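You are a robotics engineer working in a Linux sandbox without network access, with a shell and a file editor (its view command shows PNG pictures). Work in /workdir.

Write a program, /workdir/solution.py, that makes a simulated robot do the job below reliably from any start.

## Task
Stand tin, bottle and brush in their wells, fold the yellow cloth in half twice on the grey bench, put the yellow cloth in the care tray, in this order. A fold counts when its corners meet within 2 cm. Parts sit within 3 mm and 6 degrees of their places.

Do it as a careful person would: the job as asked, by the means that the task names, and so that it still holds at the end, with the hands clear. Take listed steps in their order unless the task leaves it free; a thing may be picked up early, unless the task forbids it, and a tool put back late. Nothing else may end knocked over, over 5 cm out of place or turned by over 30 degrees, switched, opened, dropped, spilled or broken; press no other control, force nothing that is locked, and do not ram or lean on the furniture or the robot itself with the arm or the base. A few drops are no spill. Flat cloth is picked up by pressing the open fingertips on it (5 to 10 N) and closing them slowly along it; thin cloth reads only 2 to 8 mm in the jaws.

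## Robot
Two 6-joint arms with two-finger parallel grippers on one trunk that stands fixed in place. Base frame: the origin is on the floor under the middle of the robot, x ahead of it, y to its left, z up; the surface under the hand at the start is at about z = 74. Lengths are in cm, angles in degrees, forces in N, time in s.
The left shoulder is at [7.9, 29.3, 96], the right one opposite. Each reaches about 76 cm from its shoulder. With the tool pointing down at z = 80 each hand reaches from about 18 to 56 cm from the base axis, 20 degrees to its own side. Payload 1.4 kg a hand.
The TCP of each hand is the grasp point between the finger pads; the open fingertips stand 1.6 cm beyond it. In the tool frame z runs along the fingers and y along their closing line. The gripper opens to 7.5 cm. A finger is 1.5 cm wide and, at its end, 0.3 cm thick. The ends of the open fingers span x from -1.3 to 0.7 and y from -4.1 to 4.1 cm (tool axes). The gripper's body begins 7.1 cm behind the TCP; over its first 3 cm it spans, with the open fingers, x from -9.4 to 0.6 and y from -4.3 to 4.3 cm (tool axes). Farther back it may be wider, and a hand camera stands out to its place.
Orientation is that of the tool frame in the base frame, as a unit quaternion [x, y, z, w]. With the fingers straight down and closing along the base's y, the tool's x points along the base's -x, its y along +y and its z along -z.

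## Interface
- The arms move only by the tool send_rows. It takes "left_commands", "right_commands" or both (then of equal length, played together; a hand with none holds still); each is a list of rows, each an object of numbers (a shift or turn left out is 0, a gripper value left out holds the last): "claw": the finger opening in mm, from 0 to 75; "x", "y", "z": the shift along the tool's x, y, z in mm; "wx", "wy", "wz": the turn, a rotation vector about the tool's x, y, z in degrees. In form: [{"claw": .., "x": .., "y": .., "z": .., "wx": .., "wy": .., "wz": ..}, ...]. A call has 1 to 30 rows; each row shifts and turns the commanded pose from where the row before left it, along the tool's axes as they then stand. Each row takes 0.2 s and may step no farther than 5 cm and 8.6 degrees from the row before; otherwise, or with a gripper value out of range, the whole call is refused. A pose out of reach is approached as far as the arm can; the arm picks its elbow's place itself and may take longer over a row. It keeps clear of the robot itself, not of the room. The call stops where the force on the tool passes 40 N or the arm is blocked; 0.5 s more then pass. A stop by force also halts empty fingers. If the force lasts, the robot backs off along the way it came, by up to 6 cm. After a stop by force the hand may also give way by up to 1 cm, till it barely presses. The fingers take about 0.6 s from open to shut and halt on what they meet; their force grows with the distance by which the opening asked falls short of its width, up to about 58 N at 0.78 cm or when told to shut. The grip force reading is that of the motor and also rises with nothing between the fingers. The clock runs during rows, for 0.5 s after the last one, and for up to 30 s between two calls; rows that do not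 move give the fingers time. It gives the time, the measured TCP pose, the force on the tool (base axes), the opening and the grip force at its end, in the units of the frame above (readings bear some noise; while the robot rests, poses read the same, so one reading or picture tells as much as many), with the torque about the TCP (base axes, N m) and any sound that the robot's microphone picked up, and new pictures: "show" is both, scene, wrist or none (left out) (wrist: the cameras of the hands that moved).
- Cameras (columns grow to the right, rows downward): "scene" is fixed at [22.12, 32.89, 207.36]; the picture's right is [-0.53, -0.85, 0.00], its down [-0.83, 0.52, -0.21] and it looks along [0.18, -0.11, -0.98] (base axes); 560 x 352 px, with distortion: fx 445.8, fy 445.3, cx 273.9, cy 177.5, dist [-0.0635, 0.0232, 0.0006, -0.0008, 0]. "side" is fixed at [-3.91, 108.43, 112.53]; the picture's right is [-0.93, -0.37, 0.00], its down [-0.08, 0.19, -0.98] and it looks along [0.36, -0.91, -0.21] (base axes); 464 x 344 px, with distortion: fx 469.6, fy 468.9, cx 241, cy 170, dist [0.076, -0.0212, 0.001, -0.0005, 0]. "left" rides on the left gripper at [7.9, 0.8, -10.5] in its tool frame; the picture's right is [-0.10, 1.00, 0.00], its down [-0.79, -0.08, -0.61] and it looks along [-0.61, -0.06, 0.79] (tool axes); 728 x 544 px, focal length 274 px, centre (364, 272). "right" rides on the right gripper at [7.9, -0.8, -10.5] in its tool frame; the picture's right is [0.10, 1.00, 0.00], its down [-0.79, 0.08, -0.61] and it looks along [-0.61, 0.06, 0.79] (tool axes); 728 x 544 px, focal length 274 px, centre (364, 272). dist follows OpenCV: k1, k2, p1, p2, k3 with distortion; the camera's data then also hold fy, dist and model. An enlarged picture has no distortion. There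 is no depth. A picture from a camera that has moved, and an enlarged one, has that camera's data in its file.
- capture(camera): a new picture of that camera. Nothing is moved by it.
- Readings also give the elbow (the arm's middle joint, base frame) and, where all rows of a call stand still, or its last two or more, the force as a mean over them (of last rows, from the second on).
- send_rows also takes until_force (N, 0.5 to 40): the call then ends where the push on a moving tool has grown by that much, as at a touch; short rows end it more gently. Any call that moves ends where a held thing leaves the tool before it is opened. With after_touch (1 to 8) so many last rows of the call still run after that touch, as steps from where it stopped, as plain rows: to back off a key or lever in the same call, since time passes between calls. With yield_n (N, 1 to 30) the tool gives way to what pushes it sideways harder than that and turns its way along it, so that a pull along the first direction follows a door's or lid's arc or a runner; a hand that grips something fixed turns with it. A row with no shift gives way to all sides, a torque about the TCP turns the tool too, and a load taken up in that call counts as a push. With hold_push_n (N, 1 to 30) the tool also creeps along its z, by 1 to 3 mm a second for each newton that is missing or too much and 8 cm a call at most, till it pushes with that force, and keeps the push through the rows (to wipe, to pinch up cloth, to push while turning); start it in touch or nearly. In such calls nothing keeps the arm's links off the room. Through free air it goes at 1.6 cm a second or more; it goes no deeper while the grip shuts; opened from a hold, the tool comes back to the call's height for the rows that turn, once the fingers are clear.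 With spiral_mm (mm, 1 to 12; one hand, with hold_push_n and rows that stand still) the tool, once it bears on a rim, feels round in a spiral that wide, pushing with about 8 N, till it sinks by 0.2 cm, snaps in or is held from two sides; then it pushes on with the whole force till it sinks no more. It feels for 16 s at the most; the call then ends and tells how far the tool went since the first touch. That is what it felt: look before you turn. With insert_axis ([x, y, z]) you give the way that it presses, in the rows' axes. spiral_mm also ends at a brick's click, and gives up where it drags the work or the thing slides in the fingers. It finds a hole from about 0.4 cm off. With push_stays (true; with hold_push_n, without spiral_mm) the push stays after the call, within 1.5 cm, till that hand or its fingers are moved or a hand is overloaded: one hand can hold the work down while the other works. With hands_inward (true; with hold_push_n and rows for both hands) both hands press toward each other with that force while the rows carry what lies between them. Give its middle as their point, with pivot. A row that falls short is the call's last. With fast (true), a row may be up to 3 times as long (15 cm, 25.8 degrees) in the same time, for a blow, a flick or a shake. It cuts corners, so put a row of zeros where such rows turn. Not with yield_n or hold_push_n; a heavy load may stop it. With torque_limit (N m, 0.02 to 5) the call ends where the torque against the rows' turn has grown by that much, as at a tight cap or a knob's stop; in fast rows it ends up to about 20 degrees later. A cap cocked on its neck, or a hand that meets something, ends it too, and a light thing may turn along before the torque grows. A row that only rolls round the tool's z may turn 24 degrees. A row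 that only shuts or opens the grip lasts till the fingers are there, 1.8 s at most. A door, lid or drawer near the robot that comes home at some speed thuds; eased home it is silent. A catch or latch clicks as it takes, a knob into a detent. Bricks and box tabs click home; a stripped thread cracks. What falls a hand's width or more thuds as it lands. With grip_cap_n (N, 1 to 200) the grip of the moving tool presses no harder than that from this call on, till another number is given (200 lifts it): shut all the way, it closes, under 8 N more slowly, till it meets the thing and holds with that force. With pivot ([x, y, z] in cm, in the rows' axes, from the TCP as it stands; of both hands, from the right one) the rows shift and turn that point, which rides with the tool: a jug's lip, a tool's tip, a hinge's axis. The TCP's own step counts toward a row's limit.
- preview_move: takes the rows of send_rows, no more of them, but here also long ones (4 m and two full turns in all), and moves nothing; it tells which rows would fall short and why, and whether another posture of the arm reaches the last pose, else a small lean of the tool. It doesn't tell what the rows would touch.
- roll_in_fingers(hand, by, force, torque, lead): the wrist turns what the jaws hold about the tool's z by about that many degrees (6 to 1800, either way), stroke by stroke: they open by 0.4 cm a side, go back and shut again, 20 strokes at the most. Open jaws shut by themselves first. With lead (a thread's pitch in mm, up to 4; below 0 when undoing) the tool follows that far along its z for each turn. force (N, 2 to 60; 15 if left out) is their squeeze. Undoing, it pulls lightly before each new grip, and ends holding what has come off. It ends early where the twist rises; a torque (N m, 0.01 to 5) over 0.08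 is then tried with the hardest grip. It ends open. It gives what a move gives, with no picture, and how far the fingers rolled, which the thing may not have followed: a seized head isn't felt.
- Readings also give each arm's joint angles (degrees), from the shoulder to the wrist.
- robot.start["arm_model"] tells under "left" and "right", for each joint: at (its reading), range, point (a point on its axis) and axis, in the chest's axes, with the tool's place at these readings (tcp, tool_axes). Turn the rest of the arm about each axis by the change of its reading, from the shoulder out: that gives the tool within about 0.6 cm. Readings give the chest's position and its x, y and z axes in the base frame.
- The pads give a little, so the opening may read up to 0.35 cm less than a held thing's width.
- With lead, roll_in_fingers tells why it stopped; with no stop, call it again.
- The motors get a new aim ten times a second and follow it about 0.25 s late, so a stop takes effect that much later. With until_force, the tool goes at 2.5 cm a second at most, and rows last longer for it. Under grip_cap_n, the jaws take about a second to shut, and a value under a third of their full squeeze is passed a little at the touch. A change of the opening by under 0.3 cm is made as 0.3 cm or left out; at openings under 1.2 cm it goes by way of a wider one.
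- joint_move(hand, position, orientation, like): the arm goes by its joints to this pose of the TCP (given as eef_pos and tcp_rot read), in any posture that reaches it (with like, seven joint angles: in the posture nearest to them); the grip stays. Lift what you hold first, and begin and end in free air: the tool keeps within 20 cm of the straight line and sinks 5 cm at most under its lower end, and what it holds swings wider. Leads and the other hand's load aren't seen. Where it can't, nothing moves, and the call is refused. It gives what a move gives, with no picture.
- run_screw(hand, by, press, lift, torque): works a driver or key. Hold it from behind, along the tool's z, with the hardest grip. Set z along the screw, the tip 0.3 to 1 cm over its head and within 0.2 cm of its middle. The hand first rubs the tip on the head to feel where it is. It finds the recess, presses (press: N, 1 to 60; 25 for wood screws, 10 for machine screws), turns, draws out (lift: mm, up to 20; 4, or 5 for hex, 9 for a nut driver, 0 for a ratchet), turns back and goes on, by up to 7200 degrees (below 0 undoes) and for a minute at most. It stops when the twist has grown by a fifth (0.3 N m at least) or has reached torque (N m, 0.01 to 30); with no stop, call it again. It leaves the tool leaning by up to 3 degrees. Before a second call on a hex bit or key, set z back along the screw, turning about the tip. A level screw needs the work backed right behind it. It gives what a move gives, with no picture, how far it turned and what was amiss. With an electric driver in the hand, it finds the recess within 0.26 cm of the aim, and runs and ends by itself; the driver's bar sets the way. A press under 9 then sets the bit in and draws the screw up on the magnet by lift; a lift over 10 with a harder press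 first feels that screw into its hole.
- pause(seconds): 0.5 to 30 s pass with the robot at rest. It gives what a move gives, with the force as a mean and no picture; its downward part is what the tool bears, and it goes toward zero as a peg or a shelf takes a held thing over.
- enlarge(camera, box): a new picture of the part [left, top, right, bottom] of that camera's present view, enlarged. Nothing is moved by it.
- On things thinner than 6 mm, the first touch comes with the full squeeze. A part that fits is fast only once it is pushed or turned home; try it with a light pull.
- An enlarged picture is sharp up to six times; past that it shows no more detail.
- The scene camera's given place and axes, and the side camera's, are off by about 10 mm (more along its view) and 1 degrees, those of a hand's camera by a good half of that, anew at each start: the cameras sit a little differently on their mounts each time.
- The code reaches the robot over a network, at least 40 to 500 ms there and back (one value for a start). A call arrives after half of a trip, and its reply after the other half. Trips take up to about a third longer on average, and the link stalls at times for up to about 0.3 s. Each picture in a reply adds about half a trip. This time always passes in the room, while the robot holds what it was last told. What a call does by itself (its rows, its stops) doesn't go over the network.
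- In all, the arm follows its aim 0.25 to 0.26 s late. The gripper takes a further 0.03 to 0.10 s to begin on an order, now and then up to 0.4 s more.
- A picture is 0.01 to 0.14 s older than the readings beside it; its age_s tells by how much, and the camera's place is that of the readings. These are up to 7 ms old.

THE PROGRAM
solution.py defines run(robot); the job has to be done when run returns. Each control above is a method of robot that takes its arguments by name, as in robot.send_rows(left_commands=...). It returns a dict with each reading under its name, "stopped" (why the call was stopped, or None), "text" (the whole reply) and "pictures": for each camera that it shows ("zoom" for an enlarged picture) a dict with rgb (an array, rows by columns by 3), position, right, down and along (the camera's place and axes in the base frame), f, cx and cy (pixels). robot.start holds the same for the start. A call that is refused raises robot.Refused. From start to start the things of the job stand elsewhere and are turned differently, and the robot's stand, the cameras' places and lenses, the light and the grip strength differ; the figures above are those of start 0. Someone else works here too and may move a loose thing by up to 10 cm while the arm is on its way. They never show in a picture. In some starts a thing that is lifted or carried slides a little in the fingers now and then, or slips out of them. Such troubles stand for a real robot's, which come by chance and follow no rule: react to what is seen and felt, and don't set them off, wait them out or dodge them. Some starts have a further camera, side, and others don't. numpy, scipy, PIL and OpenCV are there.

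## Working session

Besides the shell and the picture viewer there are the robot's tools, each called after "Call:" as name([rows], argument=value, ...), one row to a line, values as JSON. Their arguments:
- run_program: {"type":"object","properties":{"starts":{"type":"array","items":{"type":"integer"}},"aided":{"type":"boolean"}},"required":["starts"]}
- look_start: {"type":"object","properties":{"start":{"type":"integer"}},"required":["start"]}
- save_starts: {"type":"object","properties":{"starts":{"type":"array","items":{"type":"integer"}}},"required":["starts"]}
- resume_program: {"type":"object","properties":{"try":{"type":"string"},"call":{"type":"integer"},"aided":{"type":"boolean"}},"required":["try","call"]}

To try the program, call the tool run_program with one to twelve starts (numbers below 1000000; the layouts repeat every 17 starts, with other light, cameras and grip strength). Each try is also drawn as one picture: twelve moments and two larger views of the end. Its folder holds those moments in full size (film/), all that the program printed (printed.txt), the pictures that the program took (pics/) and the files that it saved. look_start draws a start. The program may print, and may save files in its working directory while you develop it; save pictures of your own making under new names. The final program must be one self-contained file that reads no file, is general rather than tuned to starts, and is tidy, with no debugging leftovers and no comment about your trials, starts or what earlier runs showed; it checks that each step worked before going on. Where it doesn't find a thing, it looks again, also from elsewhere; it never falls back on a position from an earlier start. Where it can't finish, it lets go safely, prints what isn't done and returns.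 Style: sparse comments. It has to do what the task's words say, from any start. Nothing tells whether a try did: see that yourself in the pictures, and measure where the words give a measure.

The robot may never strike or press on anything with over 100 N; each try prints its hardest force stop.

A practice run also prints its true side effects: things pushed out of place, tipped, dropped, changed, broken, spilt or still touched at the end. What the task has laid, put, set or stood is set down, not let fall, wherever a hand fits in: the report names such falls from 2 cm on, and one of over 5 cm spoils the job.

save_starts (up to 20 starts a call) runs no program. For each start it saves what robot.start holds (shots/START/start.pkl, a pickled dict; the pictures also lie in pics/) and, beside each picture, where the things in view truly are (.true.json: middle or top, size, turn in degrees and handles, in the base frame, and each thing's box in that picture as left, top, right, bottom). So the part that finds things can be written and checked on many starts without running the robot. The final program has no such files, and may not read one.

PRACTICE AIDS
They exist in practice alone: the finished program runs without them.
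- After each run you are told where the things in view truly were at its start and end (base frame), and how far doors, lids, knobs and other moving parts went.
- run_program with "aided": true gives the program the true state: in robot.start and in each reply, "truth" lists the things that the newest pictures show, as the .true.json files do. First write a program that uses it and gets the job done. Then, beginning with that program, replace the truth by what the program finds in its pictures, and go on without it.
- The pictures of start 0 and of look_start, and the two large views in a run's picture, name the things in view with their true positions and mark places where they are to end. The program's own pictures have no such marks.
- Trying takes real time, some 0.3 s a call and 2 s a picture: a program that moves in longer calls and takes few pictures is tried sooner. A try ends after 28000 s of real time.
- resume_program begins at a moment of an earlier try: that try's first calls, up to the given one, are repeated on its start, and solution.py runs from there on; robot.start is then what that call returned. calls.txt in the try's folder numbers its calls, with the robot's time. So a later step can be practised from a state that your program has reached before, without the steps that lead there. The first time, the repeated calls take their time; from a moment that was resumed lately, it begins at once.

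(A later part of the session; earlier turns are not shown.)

```bash
cd /workdir; for r in 011 020 021 029; do echo "#### $r"; for s in $(ls -d runs/${r}_start* | sed 's/.*start//' | sort -n); do cat runs/${r}_start$s/dbg.txt | grep -E '^(V|variant|TAKE2|lift2|top2|CFG)' | sed -e "s/[][(),{}']//g; s/  */ /g" | cut -c1-210 | tr '\n' '|'; echo; done; done | cut -c1-330
```

```text
#### 011
lift2 24.08 24.89 74.1 50.88 13.38 75.2 54.38 13.78 74.1 42.79 40.68 76.6 |top2 38.99 36.58 74.1 50.18 10.98 75.3 53.38 9.78 74.1 52.28 31.38 86.4 |
lift2 38.37 19.95 74.1 53.5 -4.59 75.5 53.3 -6.49 74.1 63.07 21.48 75.4 |top2 46.17 21.93 74.1 52.9 -5.49 75.2 52.69 -6.79 74.1 64.34 9.58 83.5 |
lift2 28. 20.6 74.1 45.62 -0.41 76. 48.93 -1.28 74.1 53.53 26.97 74.1 |top2 28. 20.6 74.1 45.62 -0.41 76. 48.93 -1.28 74.1 53.53 26.97 74.1 |
lift2 38.18 17.34 74.1 51.3 -8. 75.1 57.39 -9.62 74.1 64.18 17.96 76.1 |top2 46.99 19.61 74.1 50.5 -8.3 75.8 56.59 -9.62 74.2 65.54 4.75 85.8 |
lift2 29.68 19.56 74.1 48.86 -2.12 75.6 51.2 -3.97 74.1 56.25 25.85 74.1 |top2 29.68 19.56 74.1 48.86 -2.12 75.6 51.2 -3.97 74.1 56.25 25.85 74.1 |
lift2 56.32 28.53 74.8 52.84 1.64 75.7 53.74 0.44 74.1 55.73 29.74 75.2 |top2 54.78 15.04 86. 52.94 1.64 75.7 53.74 0.44 74.1 54.49 16.04 87.2 |
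lift2 45.97 36.84 76.2 49.34 10.03 76.3 52.74 8.33 74.1 47.27 37.53 74.1 |top2 48.16 24.53 85.9 49.24 10.03 76.3 52.74 8.33 74.1 47.17 37.63 74.3 |
lift2 51.54 36.89 77. 38.09 12.56 74.4 61.9 11.8 74.1 50.83 38.49 76.8 |top2 49.75 25.97 87.4 37.9 11.75 74.7 61.99 12.1 74.1 49.24 27.57 87.2 |
lift2 35.71 14.98 74.4 58.12 -2.58 74.5 62.13 -3.35 74.1 58.94 26.33 74.1 |top2 46.56 21.85 74.3 57.23 -3.68 74.5 61.43 -4.76 74.1 63.89 17.56 86.1 |
lift2 37.72 33.6 75.5 35.2 5.25 74.4 49.16 2.23 74.1 50.85 32.17 75.1 |top2 43.8 24.53 78.1 35.1 5.15 74.4 48.97 1.63 74.1 50.21 19.16 86.8 |
lift2 42.41 39.11 79.8 27.08 17.6 74.1 55.97 16.03 74.1 41.62 41.52 77.2 |top2 41.45 28.62 89.1 26.96 13.3 74.1 55.59 18.23 74.1 38.07 32.34 86.9 |
lift2 37.12 17.75 74.2 48.56 -6.42 76.2 50.73 -7.67 74.1 63.43 18.24 74.1 |top2 37.12 17.75 74.2 48.56 -6.42 76.2 50.73 -7.67 74.1 63.43 18.24 74.1 |
#### 020
V S1: kind: side depth: 3.4 gap: 0.7 rise: 0.2 follow: 1 inset: 2.0 force: 6 pace: 1 hem: 0 h: 1.6 open: 3.5 rfollow: 1 S2: kind: side depth: 3.4 gap: 0.7 rise: 0.75 follow: 0.8 inset: 2.0 force: 6 pace: 1 hem:|TAKE2 0 w 0.17 0.19 -1.4 0.5 5.6 -3.0 2.0 0.1 |
V S1: kind: side depth: 3.9 gap: 0.7 rise: 0.2 follow: 1 inset: 2.0 force: 6 pace: 1 hem: 0 h: 1.6 open: 3.5 rfollow: 1 S2: kind: side depth: 3.9 gap: 0.7 rise: 0.75 follow: 0.8 inset: 2.0 force: 6 pace: 1 hem:|TAKE2 0 w 0.17 0.22 -2.5 0.4 5.0 -3.6 1.7 0.1 |
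V S1: kind: side depth: 2.6 gap: 0.7 rise: 0.2 follow: 1 inset: 2.0 force: 6 pace: 1 hem: 0 h: 1.6 open: 3.5 rfollow: 1 S2: kind: side depth: 3.4 gap: 0.7 rise: 0.75 follow: 0.3 inset: 2.0 force: 6 pace: 1 hem:|TAKE2 0 w 0.14 0.22 -1.1 0.2 4.7 -3.2 1.8 0.2 |
V S1: kind: side depth: 3.4 gap: 0.7 rise: 0.2 follow: 0.5 inset: 2.0 force: 6 pace: 1 hem: 0 h: 1.6 open: 3.5 rfollow: 1 S2: kind: side depth: 3.9 gap: 0.7 rise: 0.75 follow: 0.3 inset: 2.0 force: 6 pace: 1 he|TAKE2 0 w 0.17 0.25 -2.0 0.4 3.8 -2.4 2.0 0.1 |
V S1: kind: side depth: 3.9 gap: 0.7 rise: 0.2 follow: 0.5 inset: 2.0 force: 6 pace: 1 hem: 0 h: 1.6 open: 3.5 rfollow: 1 S2: kind: side depth: 3.4 gap: 0.7 rise: 0.75 follow: 0.8 inset: 2.0 force: 6 pace: 1 he|TAKE2 0 w 0.19 0.22 -1.5 0.6 4.4 -1.9 0.6 3.1 |
V S1: kind: side depth: 2.6 gap: 0.7 rise: 0.2 follow: 0.5 inset: 2.0 force: 6 pace: 1 hem: 0 h: 1.6 open: 3.5 rfollow: 1 S2: kind: side depth: 3.9 gap: 0.7 rise: 0.75 follow: 0.8 inset: 2.0 force: 6 pace: 1 he|TAKE2 0 w 0.22 0.22 -1.5 0.6 4.4 -1.8 0.6 3.5 |
V S1: kind: side depth: 3.4 gap: 0.7 rise: 0.2 follow: 1 inset: 3.0 force: 6 pace: 1 hem: 0 h: 1.6 open: 3.5 rfollow: 1 S2: kind: side depth: 3.4 gap: 0.7 rise: 0.75 follow: 0.3 inset: 3.0 force: 6 pace: 1 hem:|TAKE2 0 w 0.14 0.2 -1.8 0.4 5.4 -3.4 -0.1 0.1 |
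V S1: kind: side depth: 3.9 gap: 0.7 rise: 0.2 follow: 1 inset: 3.0 force: 6 pace: 1 hem: 0 h: 1.6 open: 3.5 rfollow: 1 S2: kind: side depth: 3.9 gap: 0.7 rise: 0.75 follow: 0.3 inset: 3.0 force: 6 pace: 1 hem:|TAKE2 0 w 0.16 0.23 -2.8 0.5 5.4 -3.8 -0.1 0.1 |
V S1: kind: side depth: 2.6 gap: 0.7 rise: 0.2 follow: 1 inset: 3.0 force: 6 pace: 1 hem: 0 h: 1.6 open: 3.5 rfollow: 1 S2: kind: side depth: 3.4 gap: 0.7 rise: 0.75 follow: 0.8 inset: 3.0 force: 6 pace: 1 hem:|
V S1: kind: side depth: 3.4 gap: 0.7 rise: 0.2 follow: 0.5 inset: 3.0 force: 6 pace: 1 hem: 0 h: 1.6 open: 3.5 rfollow: 1 S2: kind: side depth: 3.9 gap: 0.7 rise: 0.75 follow: 0.8 inset: 3.0 force: 6 pace: 1 he|TAKE2 0 w 0.21 0.21 -2.5 -0.1 4.6 -4.2 0.8 0.1 |
V S1: kind: side depth: 3.9 gap: 0.7 rise: 0.2 follow: 0.5 inset: 3.0 force: 6 pace: 1 hem: 0 h: 1.6 open: 3.5 rfollow: 1 S2: kind: side depth: 3.4 gap: 0.7 rise: 0.75 follow: 0.3 inset: 3.0 force: 6 pace: 1 he|TAKE2 0 w 0.0 0.0 -2.2 -0.7 0.1 -1.3 1.3 0.1 |TAKE2 1 w 0.0 0.0 -2.6 -0.7 0.1 -1.4 1.7 0.1 |TAKE2 2 w 0.0 0.06 -2.7 -1.
V S1: kind: side depth: 2.6 gap: 0.7 rise: 0.2 follow: 0.5 inset: 3.0 force: 6 pace: 1 hem: 0 h: 1.6 open: 3.5 rfollow: 1 S2: kind: side depth: 3.9 gap: 0.7 rise: 0.75 follow: 0.3 inset: 3.0 force: 6 pace: 1 he|TAKE2 0 w 0.18 0.2 -1.8 0.8 4.0 -3.8 2.2 0.1 |
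#### 021
V S1: kind: end depth: 3.7 gap: 0.7 rise: 0.12 follow: 1 inset: 3.0 force: 7 pace: 1 hem: 3.0 2.4 h: 1.8 open: 4.0 rfollow: 1 leans: 10 15 20 25 30 35 W2: 7.4 at: 3.0 force: 6 pace: 2|
V S1: kind: end depth: 3.7 gap: 0.7 rise: 0.12 follow: 1 inset: 3.0 force: 7 pace: 1 hem: 3.0 2.4 h: 1.8 open: 4.0 rfollow: 1 leans: 10 15 20 25 30 35 W2: 7.4 at: 5.0 force: 6 pace: 2|
V S1: kind: end depth: 3.7 gap: 0.7 rise: 0.12 follow: 1 inset: 3.0 force: 7 pace: 1 hem: 3.0 2.4 h: 1.8 open: 4.0 rfollow: 1 leans: 10 15 20 25 30 35 W2: 7.4 at: 7.0 force: 6 pace: 2|
V S1: kind: end depth: 3.7 gap: 0.7 rise: 0.12 follow: 1 inset: 3.0 force: 7 pace: 1 hem: 3.0 2.4 h: 1.8 open: 4.0 rfollow: 1 leans: 10 15 20 25 30 35 W2: 7.4 at: 3.0 force: 12 pace: 2|
V S1: kind: end depth: 3.7 gap: 0.7 rise: 0.12 follow: 1 inset: 3.0 force: 7 pace: 1 hem: 3.0 2.4 h: 1.8 open: 4.0 rfollow: 1 leans: 10 15 20 25 30 35 W2: 7.4 at: 5.0 force: 12 pace: 2|
V S1: kind: end depth: 3.7 gap: 0.7 rise: 0.12 follow: 1 inset: 3.0 force: 7 pace: 1 hem: 3.0 2.4 h: 1.8 open: 4.0 rfollow: 1 leans: 10 15 20 25 30 35 W2: 7.4 at: 7.0 force: 12 pace: 2|
V S1: kind: end depth: 4.6 gap: -0.6 rise: 0.0 follow: 1 inset: 3.0 force: 7 pace: 1 hem: 3.6 3.2 h: 1.8 open: 4.0 rfollow: 1 leans: 10 15 20 25 30 35 W2: 7.4 at: 3.0 force: 6 pace: 2|
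V S1: kind: end depth: 4.6 gap: -0.6 rise: 0.0 follow: 1 inset: 3.0 force: 7 pace: 1 hem: 3.6 3.2 h: 1.8 open: 4.0 rfollow: 1 leans: 10 15 20 25 30 35 W2: 7.4 at: 5.0 force: 6 pace: 2|
V S1: kind: end depth: 4.6 gap: -0.6 rise: 0.0 follow: 1 inset: 3.0 force: 7 pace: 1 hem: 3.6 3.2 h: 1.8 open: 4.0 rfollow: 1 leans: 10 15 20 25 30 35 W2: 7.4 at: 7.0 force: 6 pace: 2|
V S1: kind: end depth: 4.6 gap: -0.6 rise: 0.0 follow: 1 inset: 3.0 force: 7 pace: 1 hem: 3.6 3.2 h: 1.8 open: 4.0 rfollow: 1 leans: 10 15 20 25 30 35 W2: 7.4 at: 3.0 force: 12 pace: 2|
V S1: kind: end depth: 4.6 gap: -0.6 rise: 0.0 follow: 1 inset: 3.0 force: 7 pace: 1 hem: 3.6 3.2 h: 1.8 open: 4.0 rfollow: 1 leans: 10 15 20 25 30 35 W2: 7.4 at: 5.0 force: 12 pace: 2|
V S1: kind: end depth: 4.6 gap: -0.6 rise: 0.0 follow: 1 inset: 3.0 force: 7 pace: 1 hem: 3.6 3.2 h: 1.8 open: 4.0 rfollow: 1 leans: 10 15 20 25 30 35 W2: 7.4 at: 7.0 force: 12 pace: 2|
#### 029
V 0 2.0 depth: 6.3 gap: -0.8 rise: 0 follow: 1 inset: 2.0 insetR: 2.5 force: 7 pace: 1 leans: 25 30 35 dir: 10 drag: 17 release: pinned over: 1.5 pin: 5 h: 2.4|
V 1 2.6 depth: 7.9 gap: -0.8 rise: 0 follow: 1 inset: 2.0 insetR: 2.5 force: 7 pace: 1 leans: 25 30 35 dir: 10 drag: 17 release: pinned over: 1.5 pin: 5 h: 2.4|
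V 2 2.0 depth: 7.9 gap: -1.6 rise: 0 follow: 1 inset: 2.0 insetR: 2.5 force: 7 pace: 1 leans: 25 30 35 dir: 10 drag: 17 release: pinned over: 1.5 pin: 5 h: 2.4|
V 3 2.6 depth: 6.3 gap: -0.8 rise: 0 follow: 1 inset: 2.0 insetR: 2.5 force: 7 pace: 1 leans: 25 30 35 dir: 10 drag: 17 release: pinned over: 1.5 pin: 5 h: 2.4|
V 4 2.0 depth: 7.9 gap: -0.8 rise: 0 follow: 1 inset: 2.0 insetR: 2.5 force: 7 pace: 1 leans: 25 30 35 dir: 10 drag: 17 release: pinned over: 1.5 pin: 5 h: 2.4|
V 5 2.6 depth: 7.9 gap: -1.6 rise: 0 follow: 1 inset: 2.0 insetR: 2.5 force: 7 pace: 1 leans: 25 30 35 dir: 10 drag: 17 release: pinned over: 1.5 pin: 5 h: 2.4|
V 6 2.0 depth: 6.3 gap: -0.8 rise: 0 follow: 1 inset: 2.0 insetR: 2.5 force: 7 pace: 1 leans: 25 30 35 dir: 10 drag: 17 release: free over: 1.5 pin: 5 h: 2.4|
V 7 2.6 depth: 7.9 gap: -0.8 rise: 0 follow: 1 inset: 2.0 insetR: 2.5 force: 7 pace: 1 leans: 25 30 35 dir: 10 drag: 17 release: free over: 1.5 pin: 5 h: 2.4|
V 8 2.0 depth: 7.9 gap: -1.6 rise: 0 follow: 1 inset: 2.0 insetR: 2.5 force: 7 pace: 1 leans: 25 30 35 dir: 10 drag: 17 release: free over: 1.5 pin: 5 h: 2.4|
V 9 2.6 depth: 6.3 gap: -0.8 rise: 0 follow: 1 inset: 2.0 insetR: 2.5 force: 7 pace: 1 leans: 25 30 35 dir: 10 drag: 17 release: pinned over: 1.5 pin: 5 h: 2.4|
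V 10 2.0 depth: 7.9 gap: -0.8 rise: 0 follow: 1 inset: 2.0 insetR: 2.5 force: 7 pace: 1 leans: 25 30 35 dir: 10 drag: 17 release: pinned over: 1.5 pin: 5 h: 2.4|
V 11 2.6 depth: 7.9 gap: -1.6 rise: 0 follow: 1 inset: 2.0 insetR: 2.5 force: 7 pace: 1 leans: 25 30 35 dir: 10 drag: 17 release: pinned over: 1.5 pin: 5 h: 2.4|
```

```bash
cd /workdir; wc -l src/*.py dev/*.py | tail -50; cat src/i_folding.py
```

```text
    20 dev/t10.py
    43 dev/t11.py
    21 dev/t12.py
    13 dev/t13.py
    18 dev/t14.py
    10 dev/t15.py
    16 dev/t16.py
    14 dev/t17.py
    14 dev/t18.py
     9 dev/t19.py
    12 dev/t2.py
    47 dev/t20.py
    14 dev/t21.py
    12 dev/t22.py
    10 dev/t23.py
    13 dev/t24.py
     9 dev/t25.py
    16 dev/t3.py
    21 dev/t4.py
    26 dev/t5.py
    33 dev/t6.py
    11 dev/t7.py
     8 dev/t8.py
    37 dev/t9.py
    14 dev/v1.py
    16 dev/v2.py
    39 dev/v3.py
    20 dev/v4.py
    22 dev/v5.py
    20 dev/v6.py
    15 dev/v7.py
    28 dev/v8.py
    21 dev/x1.py
     9 dev/x10.py
    25 dev/x11.py
     8 dev/x12.py
     8 dev/x13.py
    10 dev/x14.py
     9 dev/x15.py
    15 dev/x16.py
    30 dev/x2.py
    62 dev/x3.py
    12 dev/x4.py
    14 dev/x5.py
    12 dev/x6.py
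    20 dev/x7.py
    10 dev/x8.py
    18 dev/x9.py
     7 dev/y1.py
  4091 total
# ---------------------------------------------------------------- handling the cloth

AHEAD, LEFT = np.eye(3)[:2]
CLOTH_HELD = 0.09


class Press:
    """Hands that bear on the bench with a steady force."""

    def __init__(self, rig, poses, force):
        self.rig, self.poses, self.force = rig, dict(poses), force
        rig.move({arm: [shifted(pose, 1.3 * UP)] for arm, pose in poses.items()})
        rig.settle(list(poses), 0.15, 0.5, 3)
        rig.move({arm: [shifted(pose, 0.2 * UP)] for arm, pose in poses.items()}, step=0.5, rest=2)
        self.aims = {arm: arm.aim for arm in poses}
        for _ in range(7):
            if all(abs(force - arm.force[2]) < 1.3 for arm in poses):
                break
            self.adjust(0.0)
            rig.play({arm: [aim] * 3 for arm, aim in self.aims.items()})

    def adjust(self, gain):
        """Corrects the force, and takes out a share of what the fingertips trail behind."""
        for arm, pose in self.poses.items():
            down = np.clip((self.force - arm.force[2]) / 14, -0.3, 0.35)
            # A leaning hand would skid forward as it is pressed down.
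            back = -1.6 * down * (arm.force[2] > 2.0) * pose[:3, 2]
            aside = (back + gain * (tip_of(pose) - tip_of(arm.pose))) * [1, 1, 0]
            self.aims[arm] = shifted(self.aims[arm], aside - down * UP)

    def glide(self, shifts, shares, lifts=0.0, openings=None):
        aims = {arm: [shifted(self.aims[arm], share * shift + lift * UP) for share, lift in np.broadcast(shares, lifts)]
                for arm, shift in shifts.items()}
        for arm, shift in shifts.items():
            self.aims[arm], self.poses[arm] = aims[arm][-1], shifted(self.poses[arm], shares[-1] * shift)
        self.rig.play(aims, None if openings is None else dict.fromkeys(aims, openings))

    def anchor(self):
        self.poses = {arm: tip_pose(tip_of(arm.pose), pose[:3, :3]) for arm, pose in self.poses.items()}

    def shut(self, inward):
        """Closes the fingers slowly: the inner ones stay, and the outer ones sweep in."""
        self.anchor()
        openings = np.arange(max(arm.opening for arm in inward) - 0.35, 1.25, -0.35)
        for first in range(0, len(openings), 5):
            part = list(openings[first:first + 5])
            self.adjust(0.7)
            self.glide({arm: 0.175 * way for arm, way in inward.items()}, range(1, len(part) + 1), openings=part)
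        self.adjust(0.7)
        self.rig.play({arm: [aim] * 4 for arm, aim in self.aims.items()}, dict.fromkeys(inward, [0]), grip_cap_n=200)

    def rise(self, height):
        self.anchor()
        self.rig.move({arm: [shifted(pose, height * UP)] for arm, pose in self.poses.items()}, step=0.8)


def hover(rig, poses, height, opening):
    """Brings empty hands above these poses."""
    for arm, pose in poses.items():
        change = change_of(arm.pose[:3, 3], pose @ inverse(arm.pose))
        if norm(change[3:5]) > 12 or norm(change[:3]) > 50:
            if tip_of(arm.pose)[2] < BENCH + 7:
                rig.move({arm: [raised(arm, arm.pose, 9)]})
            rig.jump(arm, raised(arm, pose, max(height, 14)))
    rig.move({arm: [raised(arm, pose, height)] for arm, pose in poses.items()}, opening=opening)


def look_at(rig, arm, points, yaw=0.0, lowest=14):
    """Looks down on these points from as close by as shows them all."""
    middle, ahead = on_bench(np.mean(points, 0)), np.r_[heading(yaw), 0]
    inward = unit(on_bench(arm.foot) - middle)
    for height, lean, short, back in itertools.product(range(lowest, 30, 3), range(0, 31, 10), (0, 4, 8, 12), range(0, 21, 2)):
        pose = tip_pose(middle + height * UP - back * ahead + short * inward, pointing(yaw, lean))
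        right, down, along = apply(inverse(pose @ arm.camera_on_tool), points).T
        if (np.abs(right) < 1.25 * along).all() and (np.abs(down + 0.35 * along) < 0.6 * along).all() and arm.reaches(pose):
            hover(rig, {arm: pose}, height, 0)
            return rig.look(arm)
    raise Unfinished("the %s hand cannot look at the cloth" % arm.name)


def see_sheet(rig, arm, middle, length, width, within=3.0, ahead=0.0):
    """Finds the cloth near a place from above, as a sheet of about this size."""
    for spare in (3, 5, 9):
        corners = np.mgrid[-1:2:2, -1:2:2, 0:1].reshape(3, -1).T * [width / 2 + spare, length / 2 + spare, 0]
        for outline in cloth_patches(look_at(rig, arm, apply(flat(*middle[:2], ahead), corners), ahead), 0.4)[:1]:
            sheet = Sheet(outline, ahead)
            if sheet.measures(length, width, within):
                return sheet
            middle = sheet.middle
    raise Unfinished("the cloth was not seen lying as it should")


def find_edge(rig, guess, outward, doubt, yaw):
    """A point on the bench's edge near a guess, seen by the left hand from afar and then from close by."""
    along = np.cross(UP, outward)
    for turned, height in ((0, 14), (15, 20), (-15, 17)):
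        edge = bench_edge(look_at(rig, rig.left, [guess - doubt * outward, guess + doubt * outward], yaw + turned, height),
                          guess - 14 * along, guess + 14 * along, doubt)
        if edge:
            point = edge[0]
            close = bench_edge(look_at(rig, rig.left, [np.maximum(point, (26, 0, 0))], yaw, 5), point - 10 * along, point + 10 * along, 3.5)
            return (close or edge)[0]
    raise Unfinished("the bench's edge was not found")


def find_cloth(rig):
    """The open cloth, from the scene camera or else from the left hand."""
    for arm in rig.arms:
        park(rig, arm)
    for attempt in range(3):
        if attempt < 2:
            view = rig.overview(on_bench([48, 22]), 42 + 15 * attempt)
        else:
            view = look_at(rig, rig.left, [on_bench([20, 22]), on_bench([70, 22])])
        for sheet in map(Sheet, cloth_patches(view)):
            if sheet.length > 20 and sheet.measures(sheet.width, sheet.length, 4):
                return sheet
    raise Unfinished("the cloth was not found lying open")


def slide_cloth(rig, sheet, place):
    """Slides the open cloth by its near corners until the middle of its near edge is at this place."""
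    starts, ends, poses = {}, {}, {}
    for arm, corner in zip(rig.arms, sheet.corners):
        starts[arm] = corner + 2.5 * (sheet.far + arm.side * sheet.right)
        ends[arm] = place + 2.5 * AHEAD + arm.side * (norm(sheet.corners[0] - sheet.corners[1]) / 2 - 2.3) * LEFT
        farther = max(starts[arm], ends[arm], key=lambda point: norm(point - arm.foot))
        rotation = carried(arm, pointing(arm.toward(starts[arm]), 10), farther)[:3, :3]
        poses[arm] = carried(arm, rotation, starts[arm])
    hover(rig, poses, 3, 0)
    press = Press(rig, poses, 4)
    count = int(max(norm(ends[arm] - starts[arm]) for arm in rig.arms) / 4) + 1
    for step in range(count + 1):
        press.adjust(0.5)
        press.glide({arm: (ends[arm] - starts[arm]) / count * (step < count) for arm in rig.arms}, (0.25, 0.5, 0.75, 1, 1))
    press.rise(6)


def scoop_pose(arm, edge, inward, yaw, depth, thickness, leans):
    """One fingertip on the bench just outside an edge of the cloth, and the other this deep on the cloth."""
    middle = on_bench(edge, thickness / 2) + (depth - 0.7) / 2 * inward
    tilt = turn(np.degrees(thickness / (depth + 0.7)) * np.cross(inward, UP))
    for lean in leans:
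        poses = [tip_pose(middle + height * UP, tilt @ pointing(yaw, lean)) for height in (0, -0.5, 5)]
        if all(arm.reaches(pose, 0.5) for pose in poses):
            return poses[0]
    raise Unfinished("the cloth is out of the %s arm's reach" % arm.name)


def let_cloth_go(rig, inward, opening=4.0):
    """Opens the outer fingers, which lays the held edge out flat, and lifts the hands."""
    openings = [1.3] + list(np.arange(1.8, opening + 0.1, 0.5))
    widths = openings + openings[-1:] * 3
    rig.play({arm: [shifted(arm.aim, -width / 2 * way) for width in widths] for arm, way in inward.items()},
             dict.fromkeys(inward, openings))
    paths = {}
    for arm, way in inward.items():
        pose = shifted(arm.as_true(arm.goal, arm.errors), -opening / 2 * way)
        arm.goal, paths[arm] = arm.as_read(pose), [raised(arm, shifted(pose, -1.5 * way), 8)]
    rig.move(paths, step=1.0)


# ---------------------------------------------------------------- the first fold

CORNER_INSET, CORNER_DEPTH, HEM = 2.3, 3.7, {"left": 3.0, "right": 1.6}


def take_corners(rig, corners):
    """Pinches up the cloth's near corners with hands that face each other. Returns their poses, or None."""
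    def scoops():
        across = unit(corners[rig.left] - corners[rig.right])
        inward = np.cross(across, UP)
        return inward, {arm: scoop_pose(arm, corner - arm.side * CORNER_INSET * across, inward, bearing(-arm.side * across),
                                        CORNER_DEPTH, 0.12, range(10, 36, 5)) for arm, corner in corners.items()}

    inward, poses = scoops()
    hover(rig, poses, 5, CORNER_DEPTH + 0.7)
    for arm in rig.arms:
        outward = unit(arm.side * np.cross(UP, inward) - inward)
        corners[arm] = cloth_corner(rig.look(arm), corners[arm], outward, 5)
        if corners[arm] is None:
            return None
    inward, poses = scoops()
    press = Press(rig, poses, 7)
    press.shut(dict.fromkeys(rig.arms, inward))
    press.rise(4)
    if min(arm.opening for arm in rig.arms) > CLOTH_HELD:
        return press.poses
    rig.move({arm: [shifted(pose, 1.2 * UP)] for arm, pose in press.poses.items()})
    let_cloth_go(rig, dict.fromkeys(rig.arms, inward))
    return None


def lay_in_two(rig, poses, place, size):
    """Lets the cloth hang, lays its lower half from this place on, and brings the held half back over it."""
    line = tip_of(poses[rig.left]) - tip_of(poses[rig.right])
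    span, drop = norm(line[:2]), size - 3.0
    rotations = {arm: turn([0, 0, 90 - bearing(line)]) @ pose[:3, :3] for arm, pose in poses.items()}

    def follow(points, way, path, **options):
        rig.move({arm: [carried(arm, rotations[arm], points[arm] + out * way + height * UP) for out, height in path]
                  for arm in rig.arms}, **options)

    points = {arm: place + arm.side * span / 2 * LEFT for arm in rig.arms}
    rig.move({arm: [raised(arm, shifted(pose, 5 * AHEAD), 15)] for arm, pose in poses.items()}, step=1.5, rest=0)
    follow(points, AHEAD, [(5, 26), (-3, drop + 2.5)], step=1.5, rest=6)
    follow(points, AHEAD, [(-1, drop - 0.2), (3.5, drop - 3), (15.5, drop - 13.5)], step=1.2, rest=0)
    corners = {arm: place + arm.side * size / 2 * LEFT for arm in rig.arms}
    way, seen = AHEAD, set()
    for stop, radius in (((10, 10.5), 7), ((5, 6.8), 3)):
        follow(points, way, [stop], step=1.0)
        for arm in rig.arms:
            corner = cloth_corner(rig.look(arm), corners[arm], unit(arm.side * LEFT - AHEAD), radius if arm in seen else 7)
            if corner is not None:
                corners[arm] = corner
                seen.add(arm)
        across, middle = unit(corners[rig.left] - corners[rig.right]), sum(corners.values()) / 2
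        way = np.cross(across, UP)
        points = {arm: middle + arm.side * span / 2 * across + HEM[arm.name] * way for arm in rig.arms}
    if len(seen) < 2 or min(arm.opening for arm in rig.arms) < CLOTH_HELD:
        follow(points, AHEAD, [(15, 11), (drop - 5, 4), (drop - 2.5, 1.8)], step=1.2)
        let_cloth_go(rig, dict.fromkeys(rig.arms, -AHEAD))
        return None
    follow(points, way, [(2.5, 4.3), (0.5, 2.6), (0, 1.8)], step=1.0)
    rig.settle(rig.arms, 0.15, 1.0, 2)
    let_cloth_go(rig, dict.fromkeys(rig.arms, way))
    return middle + size / 4 * way


def fold_once(rig, place):
    """Folds the open cloth so that its edges meet at this place. Returns the strip's middle and length."""
    for attempt in range(4):
        sheet = find_cloth(rig)
        if norm(sheet.corners[:2].mean(0) - place) > 3 or abs(bearing(sheet.far)) > 6:
            slide_cloth(rig, sheet, place)
            sheet = find_cloth(rig)
        size = (sheet.length + sheet.width) / 2
        poses = take_corners(rig, dict(zip(rig.arms, sheet.corners)))
        middle = None if poses is None else lay_in_two(rig, poses, place, size)
        if middle is not None:
            return middle, size
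    raise Unfinished("the cloth could not be folded once")


# ---------------------------------------------------------------- the second fold

OVERHANG, END_INSET, FLAP, SLANT = 2.5, 5.5, 1.6, 45
DRAG_FORCE, DRAG_LEAN, PULL, SKEW, CREASE_INSET, CREASE_DEPTH = 5, 0, True, 12, 2.2, 3.4


def slanted(point, way, slant, lean):
    """The fingertips at a point, closing along a way and slanting toward it."""
    return tip_pose(point, turn(slant * np.cross(way, UP)) @ pointing(bearing(way) + 90, lean))


def take_crease(rig, arm, point, inward, yaw, thickness):
    """Pinches up all layers at this point of a crease. Returns the hand's pose, or None."""
    pose = scoop_pose(arm, point, inward, yaw, CREASE_DEPTH, thickness, range(0, 36, 5))
    hover(rig, {arm: pose}, 4, CREASE_DEPTH + 0.7)
    rig.settle([arm], 0.2, 0.7, 2)
    along = np.cross(UP, inward)
    side = fit_side(cloth_outline(rig.look(arm), 0.7), point - 8 * along, point + 8 * along, 2)
    if side:
        pose = shifted(pose, crossing(side, (point, inward)) - point)
    press = Press(rig, {arm: pose}, 7)
    press.shut({arm: inward})
    press.rise(2.5)
    if arm.opening > CLOTH_HELD:
        return press.poses[arm]
    rig.grip([arm], [2, 4, 4])
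    return None


def pull_to_edge(rig, strip, edge):
    """Pulls the strip by its crease until its left end stands out over the bench's edge."""
    arm, right, corner = rig.left, strip.right, strip.corners[0]
    pose = take_crease(rig, arm, strip.corners[3] + CREASE_INSET * right, -strip.far, bearing(right), 0.15)
    if pose is None:
        return strip.middle, right
    point, rotation = on_bench(tip_of(pose)), turn([0, 0, -bearing(right)]) @ pose[:3, :3]
    for step in range(10):
        far = np.cross(UP, right)
        view = rig.look(arm)
        side = fit_side(cloth_outline(view, 0.3), corner + 2 * right, corner + 24 * right, 4)
        right = side[1] if side else right
        seen = cloth_corner(view, corner, -unit(right + far), 4, 0.3)
        corner = corner if seen is None else seen
        side = bench_edge(view, edge - 14 * AHEAD, edge + 14 * AHEAD, 2.5) if point[1] > edge[1] - 7 else None
        edge = side[0] if side else edge
        missing = edge[1] + OVERHANG - (corner + END_INSET * np.cross(UP, right))[1]
        if missing < 0.4:
            break
        # The strip swings in behind the pull; going outward as well turns it back.
        ahead = min(missing, 7)
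        shift = ahead * LEFT + np.clip((bearing(right) + 90 + 1.2 * ahead - SKEW) / 2.5, 0, 0.7 * ahead) * AHEAD
        point, corner = point + shift, corner + shift
        rig.move({arm: [carried(arm, turn([0, 0, bearing(right)]) @ rotation, point + 2 * UP)]}, step=1.0)
    rig.move({arm: [shifted(arm.pose, -1.0 * UP)]})
    rig.grip([arm], [1.5, 3, 4, 4])
    rig.move({arm: [raised(arm, arm.pose, 8)]}, step=1.2)
    return corner + strip.length / 2 * right + strip.width / 2 * np.cross(UP, right), right


def drag(rig, point, way, distance):
    """Drags the strip under the fingertips, their straight backs leading."""
    arm = rig.left
    yaw = max(bearing(-way), arm.toward(point + distance * way) - 100) if way[1] > 0 else 0
    pose = carried(arm, pointing(yaw, DRAG_LEAN), on_bench(point, 0.3))
    hover(rig, {arm: pose}, 3, 0)
    press, count = Press(rig, {arm: pose}, DRAG_FORCE), int(distance / 4.2) + 1
    for step in range(count):
        press.adjust(0.0)
        press.glide({arm: distance / count * way}, (0.2, 0.4, 0.6, 0.8, 1, 1))
    press.rise(3)


def bring_to_edge(rig, middle, size, edge):
    """Brings the strip's left end out over the bench's edge. Returns the strip and that edge."""
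    arm, x, length, right = rig.left, middle[0], None, -LEFT
    for stroke in range(12):
        strip = see_sheet(rig, arm, middle, size, size / 2, 4.0, bearing(right) + 90)
        if strip.corners[0, 1] > edge[1] - 4:
            side = bench_edge(rig.look(arm), edge - 14 * AHEAD, edge + 14 * AHEAD, 3)
            edge = side[0] if side else edge
        # An end that droops is out of sight; the other end then tells where it is.
        length = strip.length if length is None else length
        end = strip.corners[0] + END_INSET * strip.far
        missing = OVERHANG + edge[1] - end[1] - max(length - strip.length - 0.7, 0) * (not PULL)
        if -0.7 < missing < 0.7 or PULL and missing < 0.7:
            return strip, (edge, AHEAD)
        if PULL and missing > 4:
            middle, right = pull_to_edge(rig, strip, edge)
        else:
            way = np.sign(missing) * unit(LEFT + np.clip((x - strip.middle[0]) / 10, -0.15, 0.15) * (not PULL) * AHEAD)
            distance = min(abs(missing), 12) * (1 if missing > 0 else 2) + 0.3
            drag(rig, strip.middle + 4 * way, way, distance)
            middle = strip.middle + 0.7 * distance * way
    raise Unfinished("the cloth could not be brought to the bench's edge")


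def take_end(rig, strip, edge):
    """Grips both layers of the strip's end where it stands out. Returns the hand's lean and inset, or None."""
    arm, way = rig.left, strip.right
    root = crossing(edge, (strip.corners[0] + END_INSET * strip.far, way))
    overhang = (root - strip.corners[0]) @ way

    def under(out, height, opening=7.2):
        """The pose with the lower fingertip this far out from the bench's edge and this high."""
        upward = way * np.cos(np.radians(slant)) + UP * np.sin(np.radians(slant))
        return slanted(root - out * way + height * UP + opening / 2 * upward, way, slant, lean)

    for slant, lean in [(slant, lean) for slant in range(SLANT, 24, -5) for lean in range(0, 26, 5)]:
        if all(arm.reaches(under(*stop), 0.5) for stop in ((overhang + 1, 2.5), (overhang + 1, -2), (1, 0.5, 0))):
            break
    else:
        raise Unfinished("the bench's edge is out of reach")
    rig.move({arm: [under(overhang - 2, 9), under(overhang + 1, 2.5)]}, opening=7.2)
    rig.settle([arm], 0.2, 0.7, 2)
    corner = cloth_corner(rig.look(arm), strip.corners[0], -unit(way + strip.far), 3, 0.4)
    if corner is not None:
        root = root + (corner - strip.corners[0]) @ strip.far * strip.far
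    deep, out = min(1.8, 7.2 * np.sin(np.radians(slant)) - 1.5), max(overhang - FLAP - 0.4, 0.5)
    rig.move({arm: [under(overhang + 1, -deep), under(out + 0.5, -deep)]}, step=1.2, rest=1)
    rig.move({arm: [under(out + 0.5, -0.3), under(out, 0.5)]}, step=0.6)
    openings = list(np.arange(6.6, 1.2, -0.6)) + [0] * 4
    rig.play({arm: [arm.aim_for(under(out, 0.5, max(opening, 0.3))) for opening in openings]}, {arm: openings})
    if CLOTH_HELD < arm.opening < 0.6:
        return lean
    rig.grip([arm], [2, 4, 6, 7.2, 7.2])
    rig.move({arm: [under(overhang + 2, 0), under(overhang + 2, 6)]}, step=1.0)
    return None


def lay_in_four(rig, strip, lean, place, way):
    """Lets the strip hang, lays its lower half from this place along a way, and brings the held half back."""
    arm, drop, slant = rig.left, strip.length - FLAP, 40

    def follow(point, way, path, **options):
        poses = [slanted(point + out * way + height * UP, way, slant, lean) for out, height, slant in path]
        rig.move({arm: [carried(arm, pose[:3, :3], tip_of(pose)) for pose in poses]}, **options)

    follow(on_bench(tip_of(arm.pose)), strip.right, [(1.5, 5, 30), (7, 15, 15), (17, 25, 0)], step=1.2, rest=0)
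    follow(place, way, [(-11, drop + 3, 0)], step=1.5, rest=6)
    # Dragging the free end a little way draws its corners out flat.
    follow(place, way, [(-8.5, drop - 0.2, 0), (-3, drop - 4, 0), (3, drop - 6, 0), (11, drop - 6, 0)], step=1.2, rest=0)
    far, end, seen = np.cross(UP, way), place + FLAP * way, False
    for stop, radius in (((15, drop - 13.5, 0), 8), ((8, 9.5, 15), 5), ((4, 6, 30), 3)):
        follow(end, way, [stop], step=1.0)
        view = rig.look(arm)
        corner = cloth_corner(view, end - END_INSET * far - FLAP * way, -unit(way + far), radius, 0.4)
        if corner is not None:
            side = fit_side(cloth_outline(view, 0.4), corner + 0.5 * far, corner + 14 * far, 1.5)
            far = side[1] if side and radius > 3 else far
            way, seen = np.cross(far, UP), True
            end = corner + END_INSET * far + FLAP * way
    if not seen:
        raise Unfinished("the strip's free end was not seen")
    follow(end, way, [(2, 4, slant), (0.4, 2.2, slant), (0, 1.2, slant)], step=0.8)
    rig.settle([arm], 0.15, 1.0, 2)
    let_end_go(rig, end + 1.2 * UP, way, slant, lean)
    return end + 5.5 * way + (strip.width / 2 - END_INSET) * far, way


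def let_end_go(rig, point, way, slant, lean):
    """Lifts the upper finger off the held end, and draws the lower one out from under it."""
    arm, upward = rig.left, way * np.cos(np.radians(slant)) + UP * np.sin(np.radians(slant))
    openings = [1.3, 2, 2.7, 3.4, 4.1, 4.5, 4.5]
    rig.play({arm: [arm.aim_for(slanted(point + opening / 2 * upward, way, slant, lean)) for opening in openings]},
             {arm: openings})
    rig.move({arm: [slanted(point + 2.25 * upward - out * way + height * UP, way, slant, lean)
                    for out, height in ((4.5, 0.5), (6, 6))]}, step=0.6)


def fold_again(rig, middle, size, place, way):
    """Folds the strip so that its ends meet at this place. Returns the stack's middle and way."""
    park(rig, rig.right)
    edge = find_edge(rig, on_bench([middle[0], 52]), LEFT, 14, 0)
    for attempt in range(4):
        strip, side = bring_to_edge(rig, middle, size, edge)
        lean = take_end(rig, strip, side)
        if lean is not None:
            return lay_in_four(rig, strip, lean, place, way)
        middle = strip.middle
    raise Unfinished("the cloth could not be folded a second time")


# ---------------------------------------------------------------- laying the cloth in the tray

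LIFT = 17


def lay_in_tray(rig, middle, way, size):
    arm = rig.right
    park(rig, rig.left)
    for attempt in range(3):
        stack = see_sheet(rig, arm, middle, size / 2, size / 2, ahead=bearing(way) + 90)
        pose = take_crease(rig, arm, stack.corners[1:3].mean(0), -stack.right, bearing(stack.far), 0.6)
        if pose is not None:
            break
    else:
        raise Unfinished("the folded cloth could not be picked up")
    way, drop = -rig.tray[:3, 1], stack.length - 1.5
    rotation = turn([0, 0, bearing(way) - bearing(stack.right)]) @ pose[:3, :3]
    start = apply(rig.tray, np.r_[CLOTH_BAY, TRAY_FLOOR]) - stack.length / 2 * way
    if LIFT > 12:
        rig.move({arm: [raised(arm, shifted(pose, -out * stack.right), height) for out, height in ((3, 9), (9, drop + 4))]}, step=1.2, rest=0)
        path = [(-2.5, drop + 4), (-2.5, drop + 1), (0, drop - 0.3), (3.5, drop - 2.2), (drop - 2.5, 4.5), (drop, 1.8)]
    else:
        path = [(-3, LIFT), (drop / 2, LIFT), (drop - 2, 4), (drop, 1.8)]
    rig.move({arm: [carried(arm, rotation, start + out * way + height * UP) for out, height in path]}, step=1.2)
    rig.settle([arm], 0.2, 1.0, 2)
    rig.grip([arm], [1.5, 3, 4, 4])
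    rig.move({arm: [raised(arm, shifted(arm.pose, 0.5 * way), 14)]}, step=1.2)


def do_cloth(rig):
    x = max(find_edge(rig, on_bench([27, 22]), -AHEAD, 12, -70)[0] + 3.5, 30)
    rim = apply(rig.tray, rectangle(TRAY_HALF, 2)[0] @ np.eye(3)[:2])[:, 1].max()
    # The first fold lies as far to the left as the right arm reaches.
    foot = rig.right.foot
    y = max(rim + 3.5, min(foot[1] + np.sqrt(max(55.5 ** 2 - (x + 15 - foot[0]) ** 2, 900)) - CORNER_INSET, 5))
    middle, size = fold_once(rig, on_bench([x, y + 15]))
    way = np.r_[heading(-80), 0]
    middle, way = fold_again(rig, middle, size, on_bench([x + END_INSET - 1, max(rim + 4.5, -2) + 15]), way)
    lay_in_tray(rig, middle, way, size)
```

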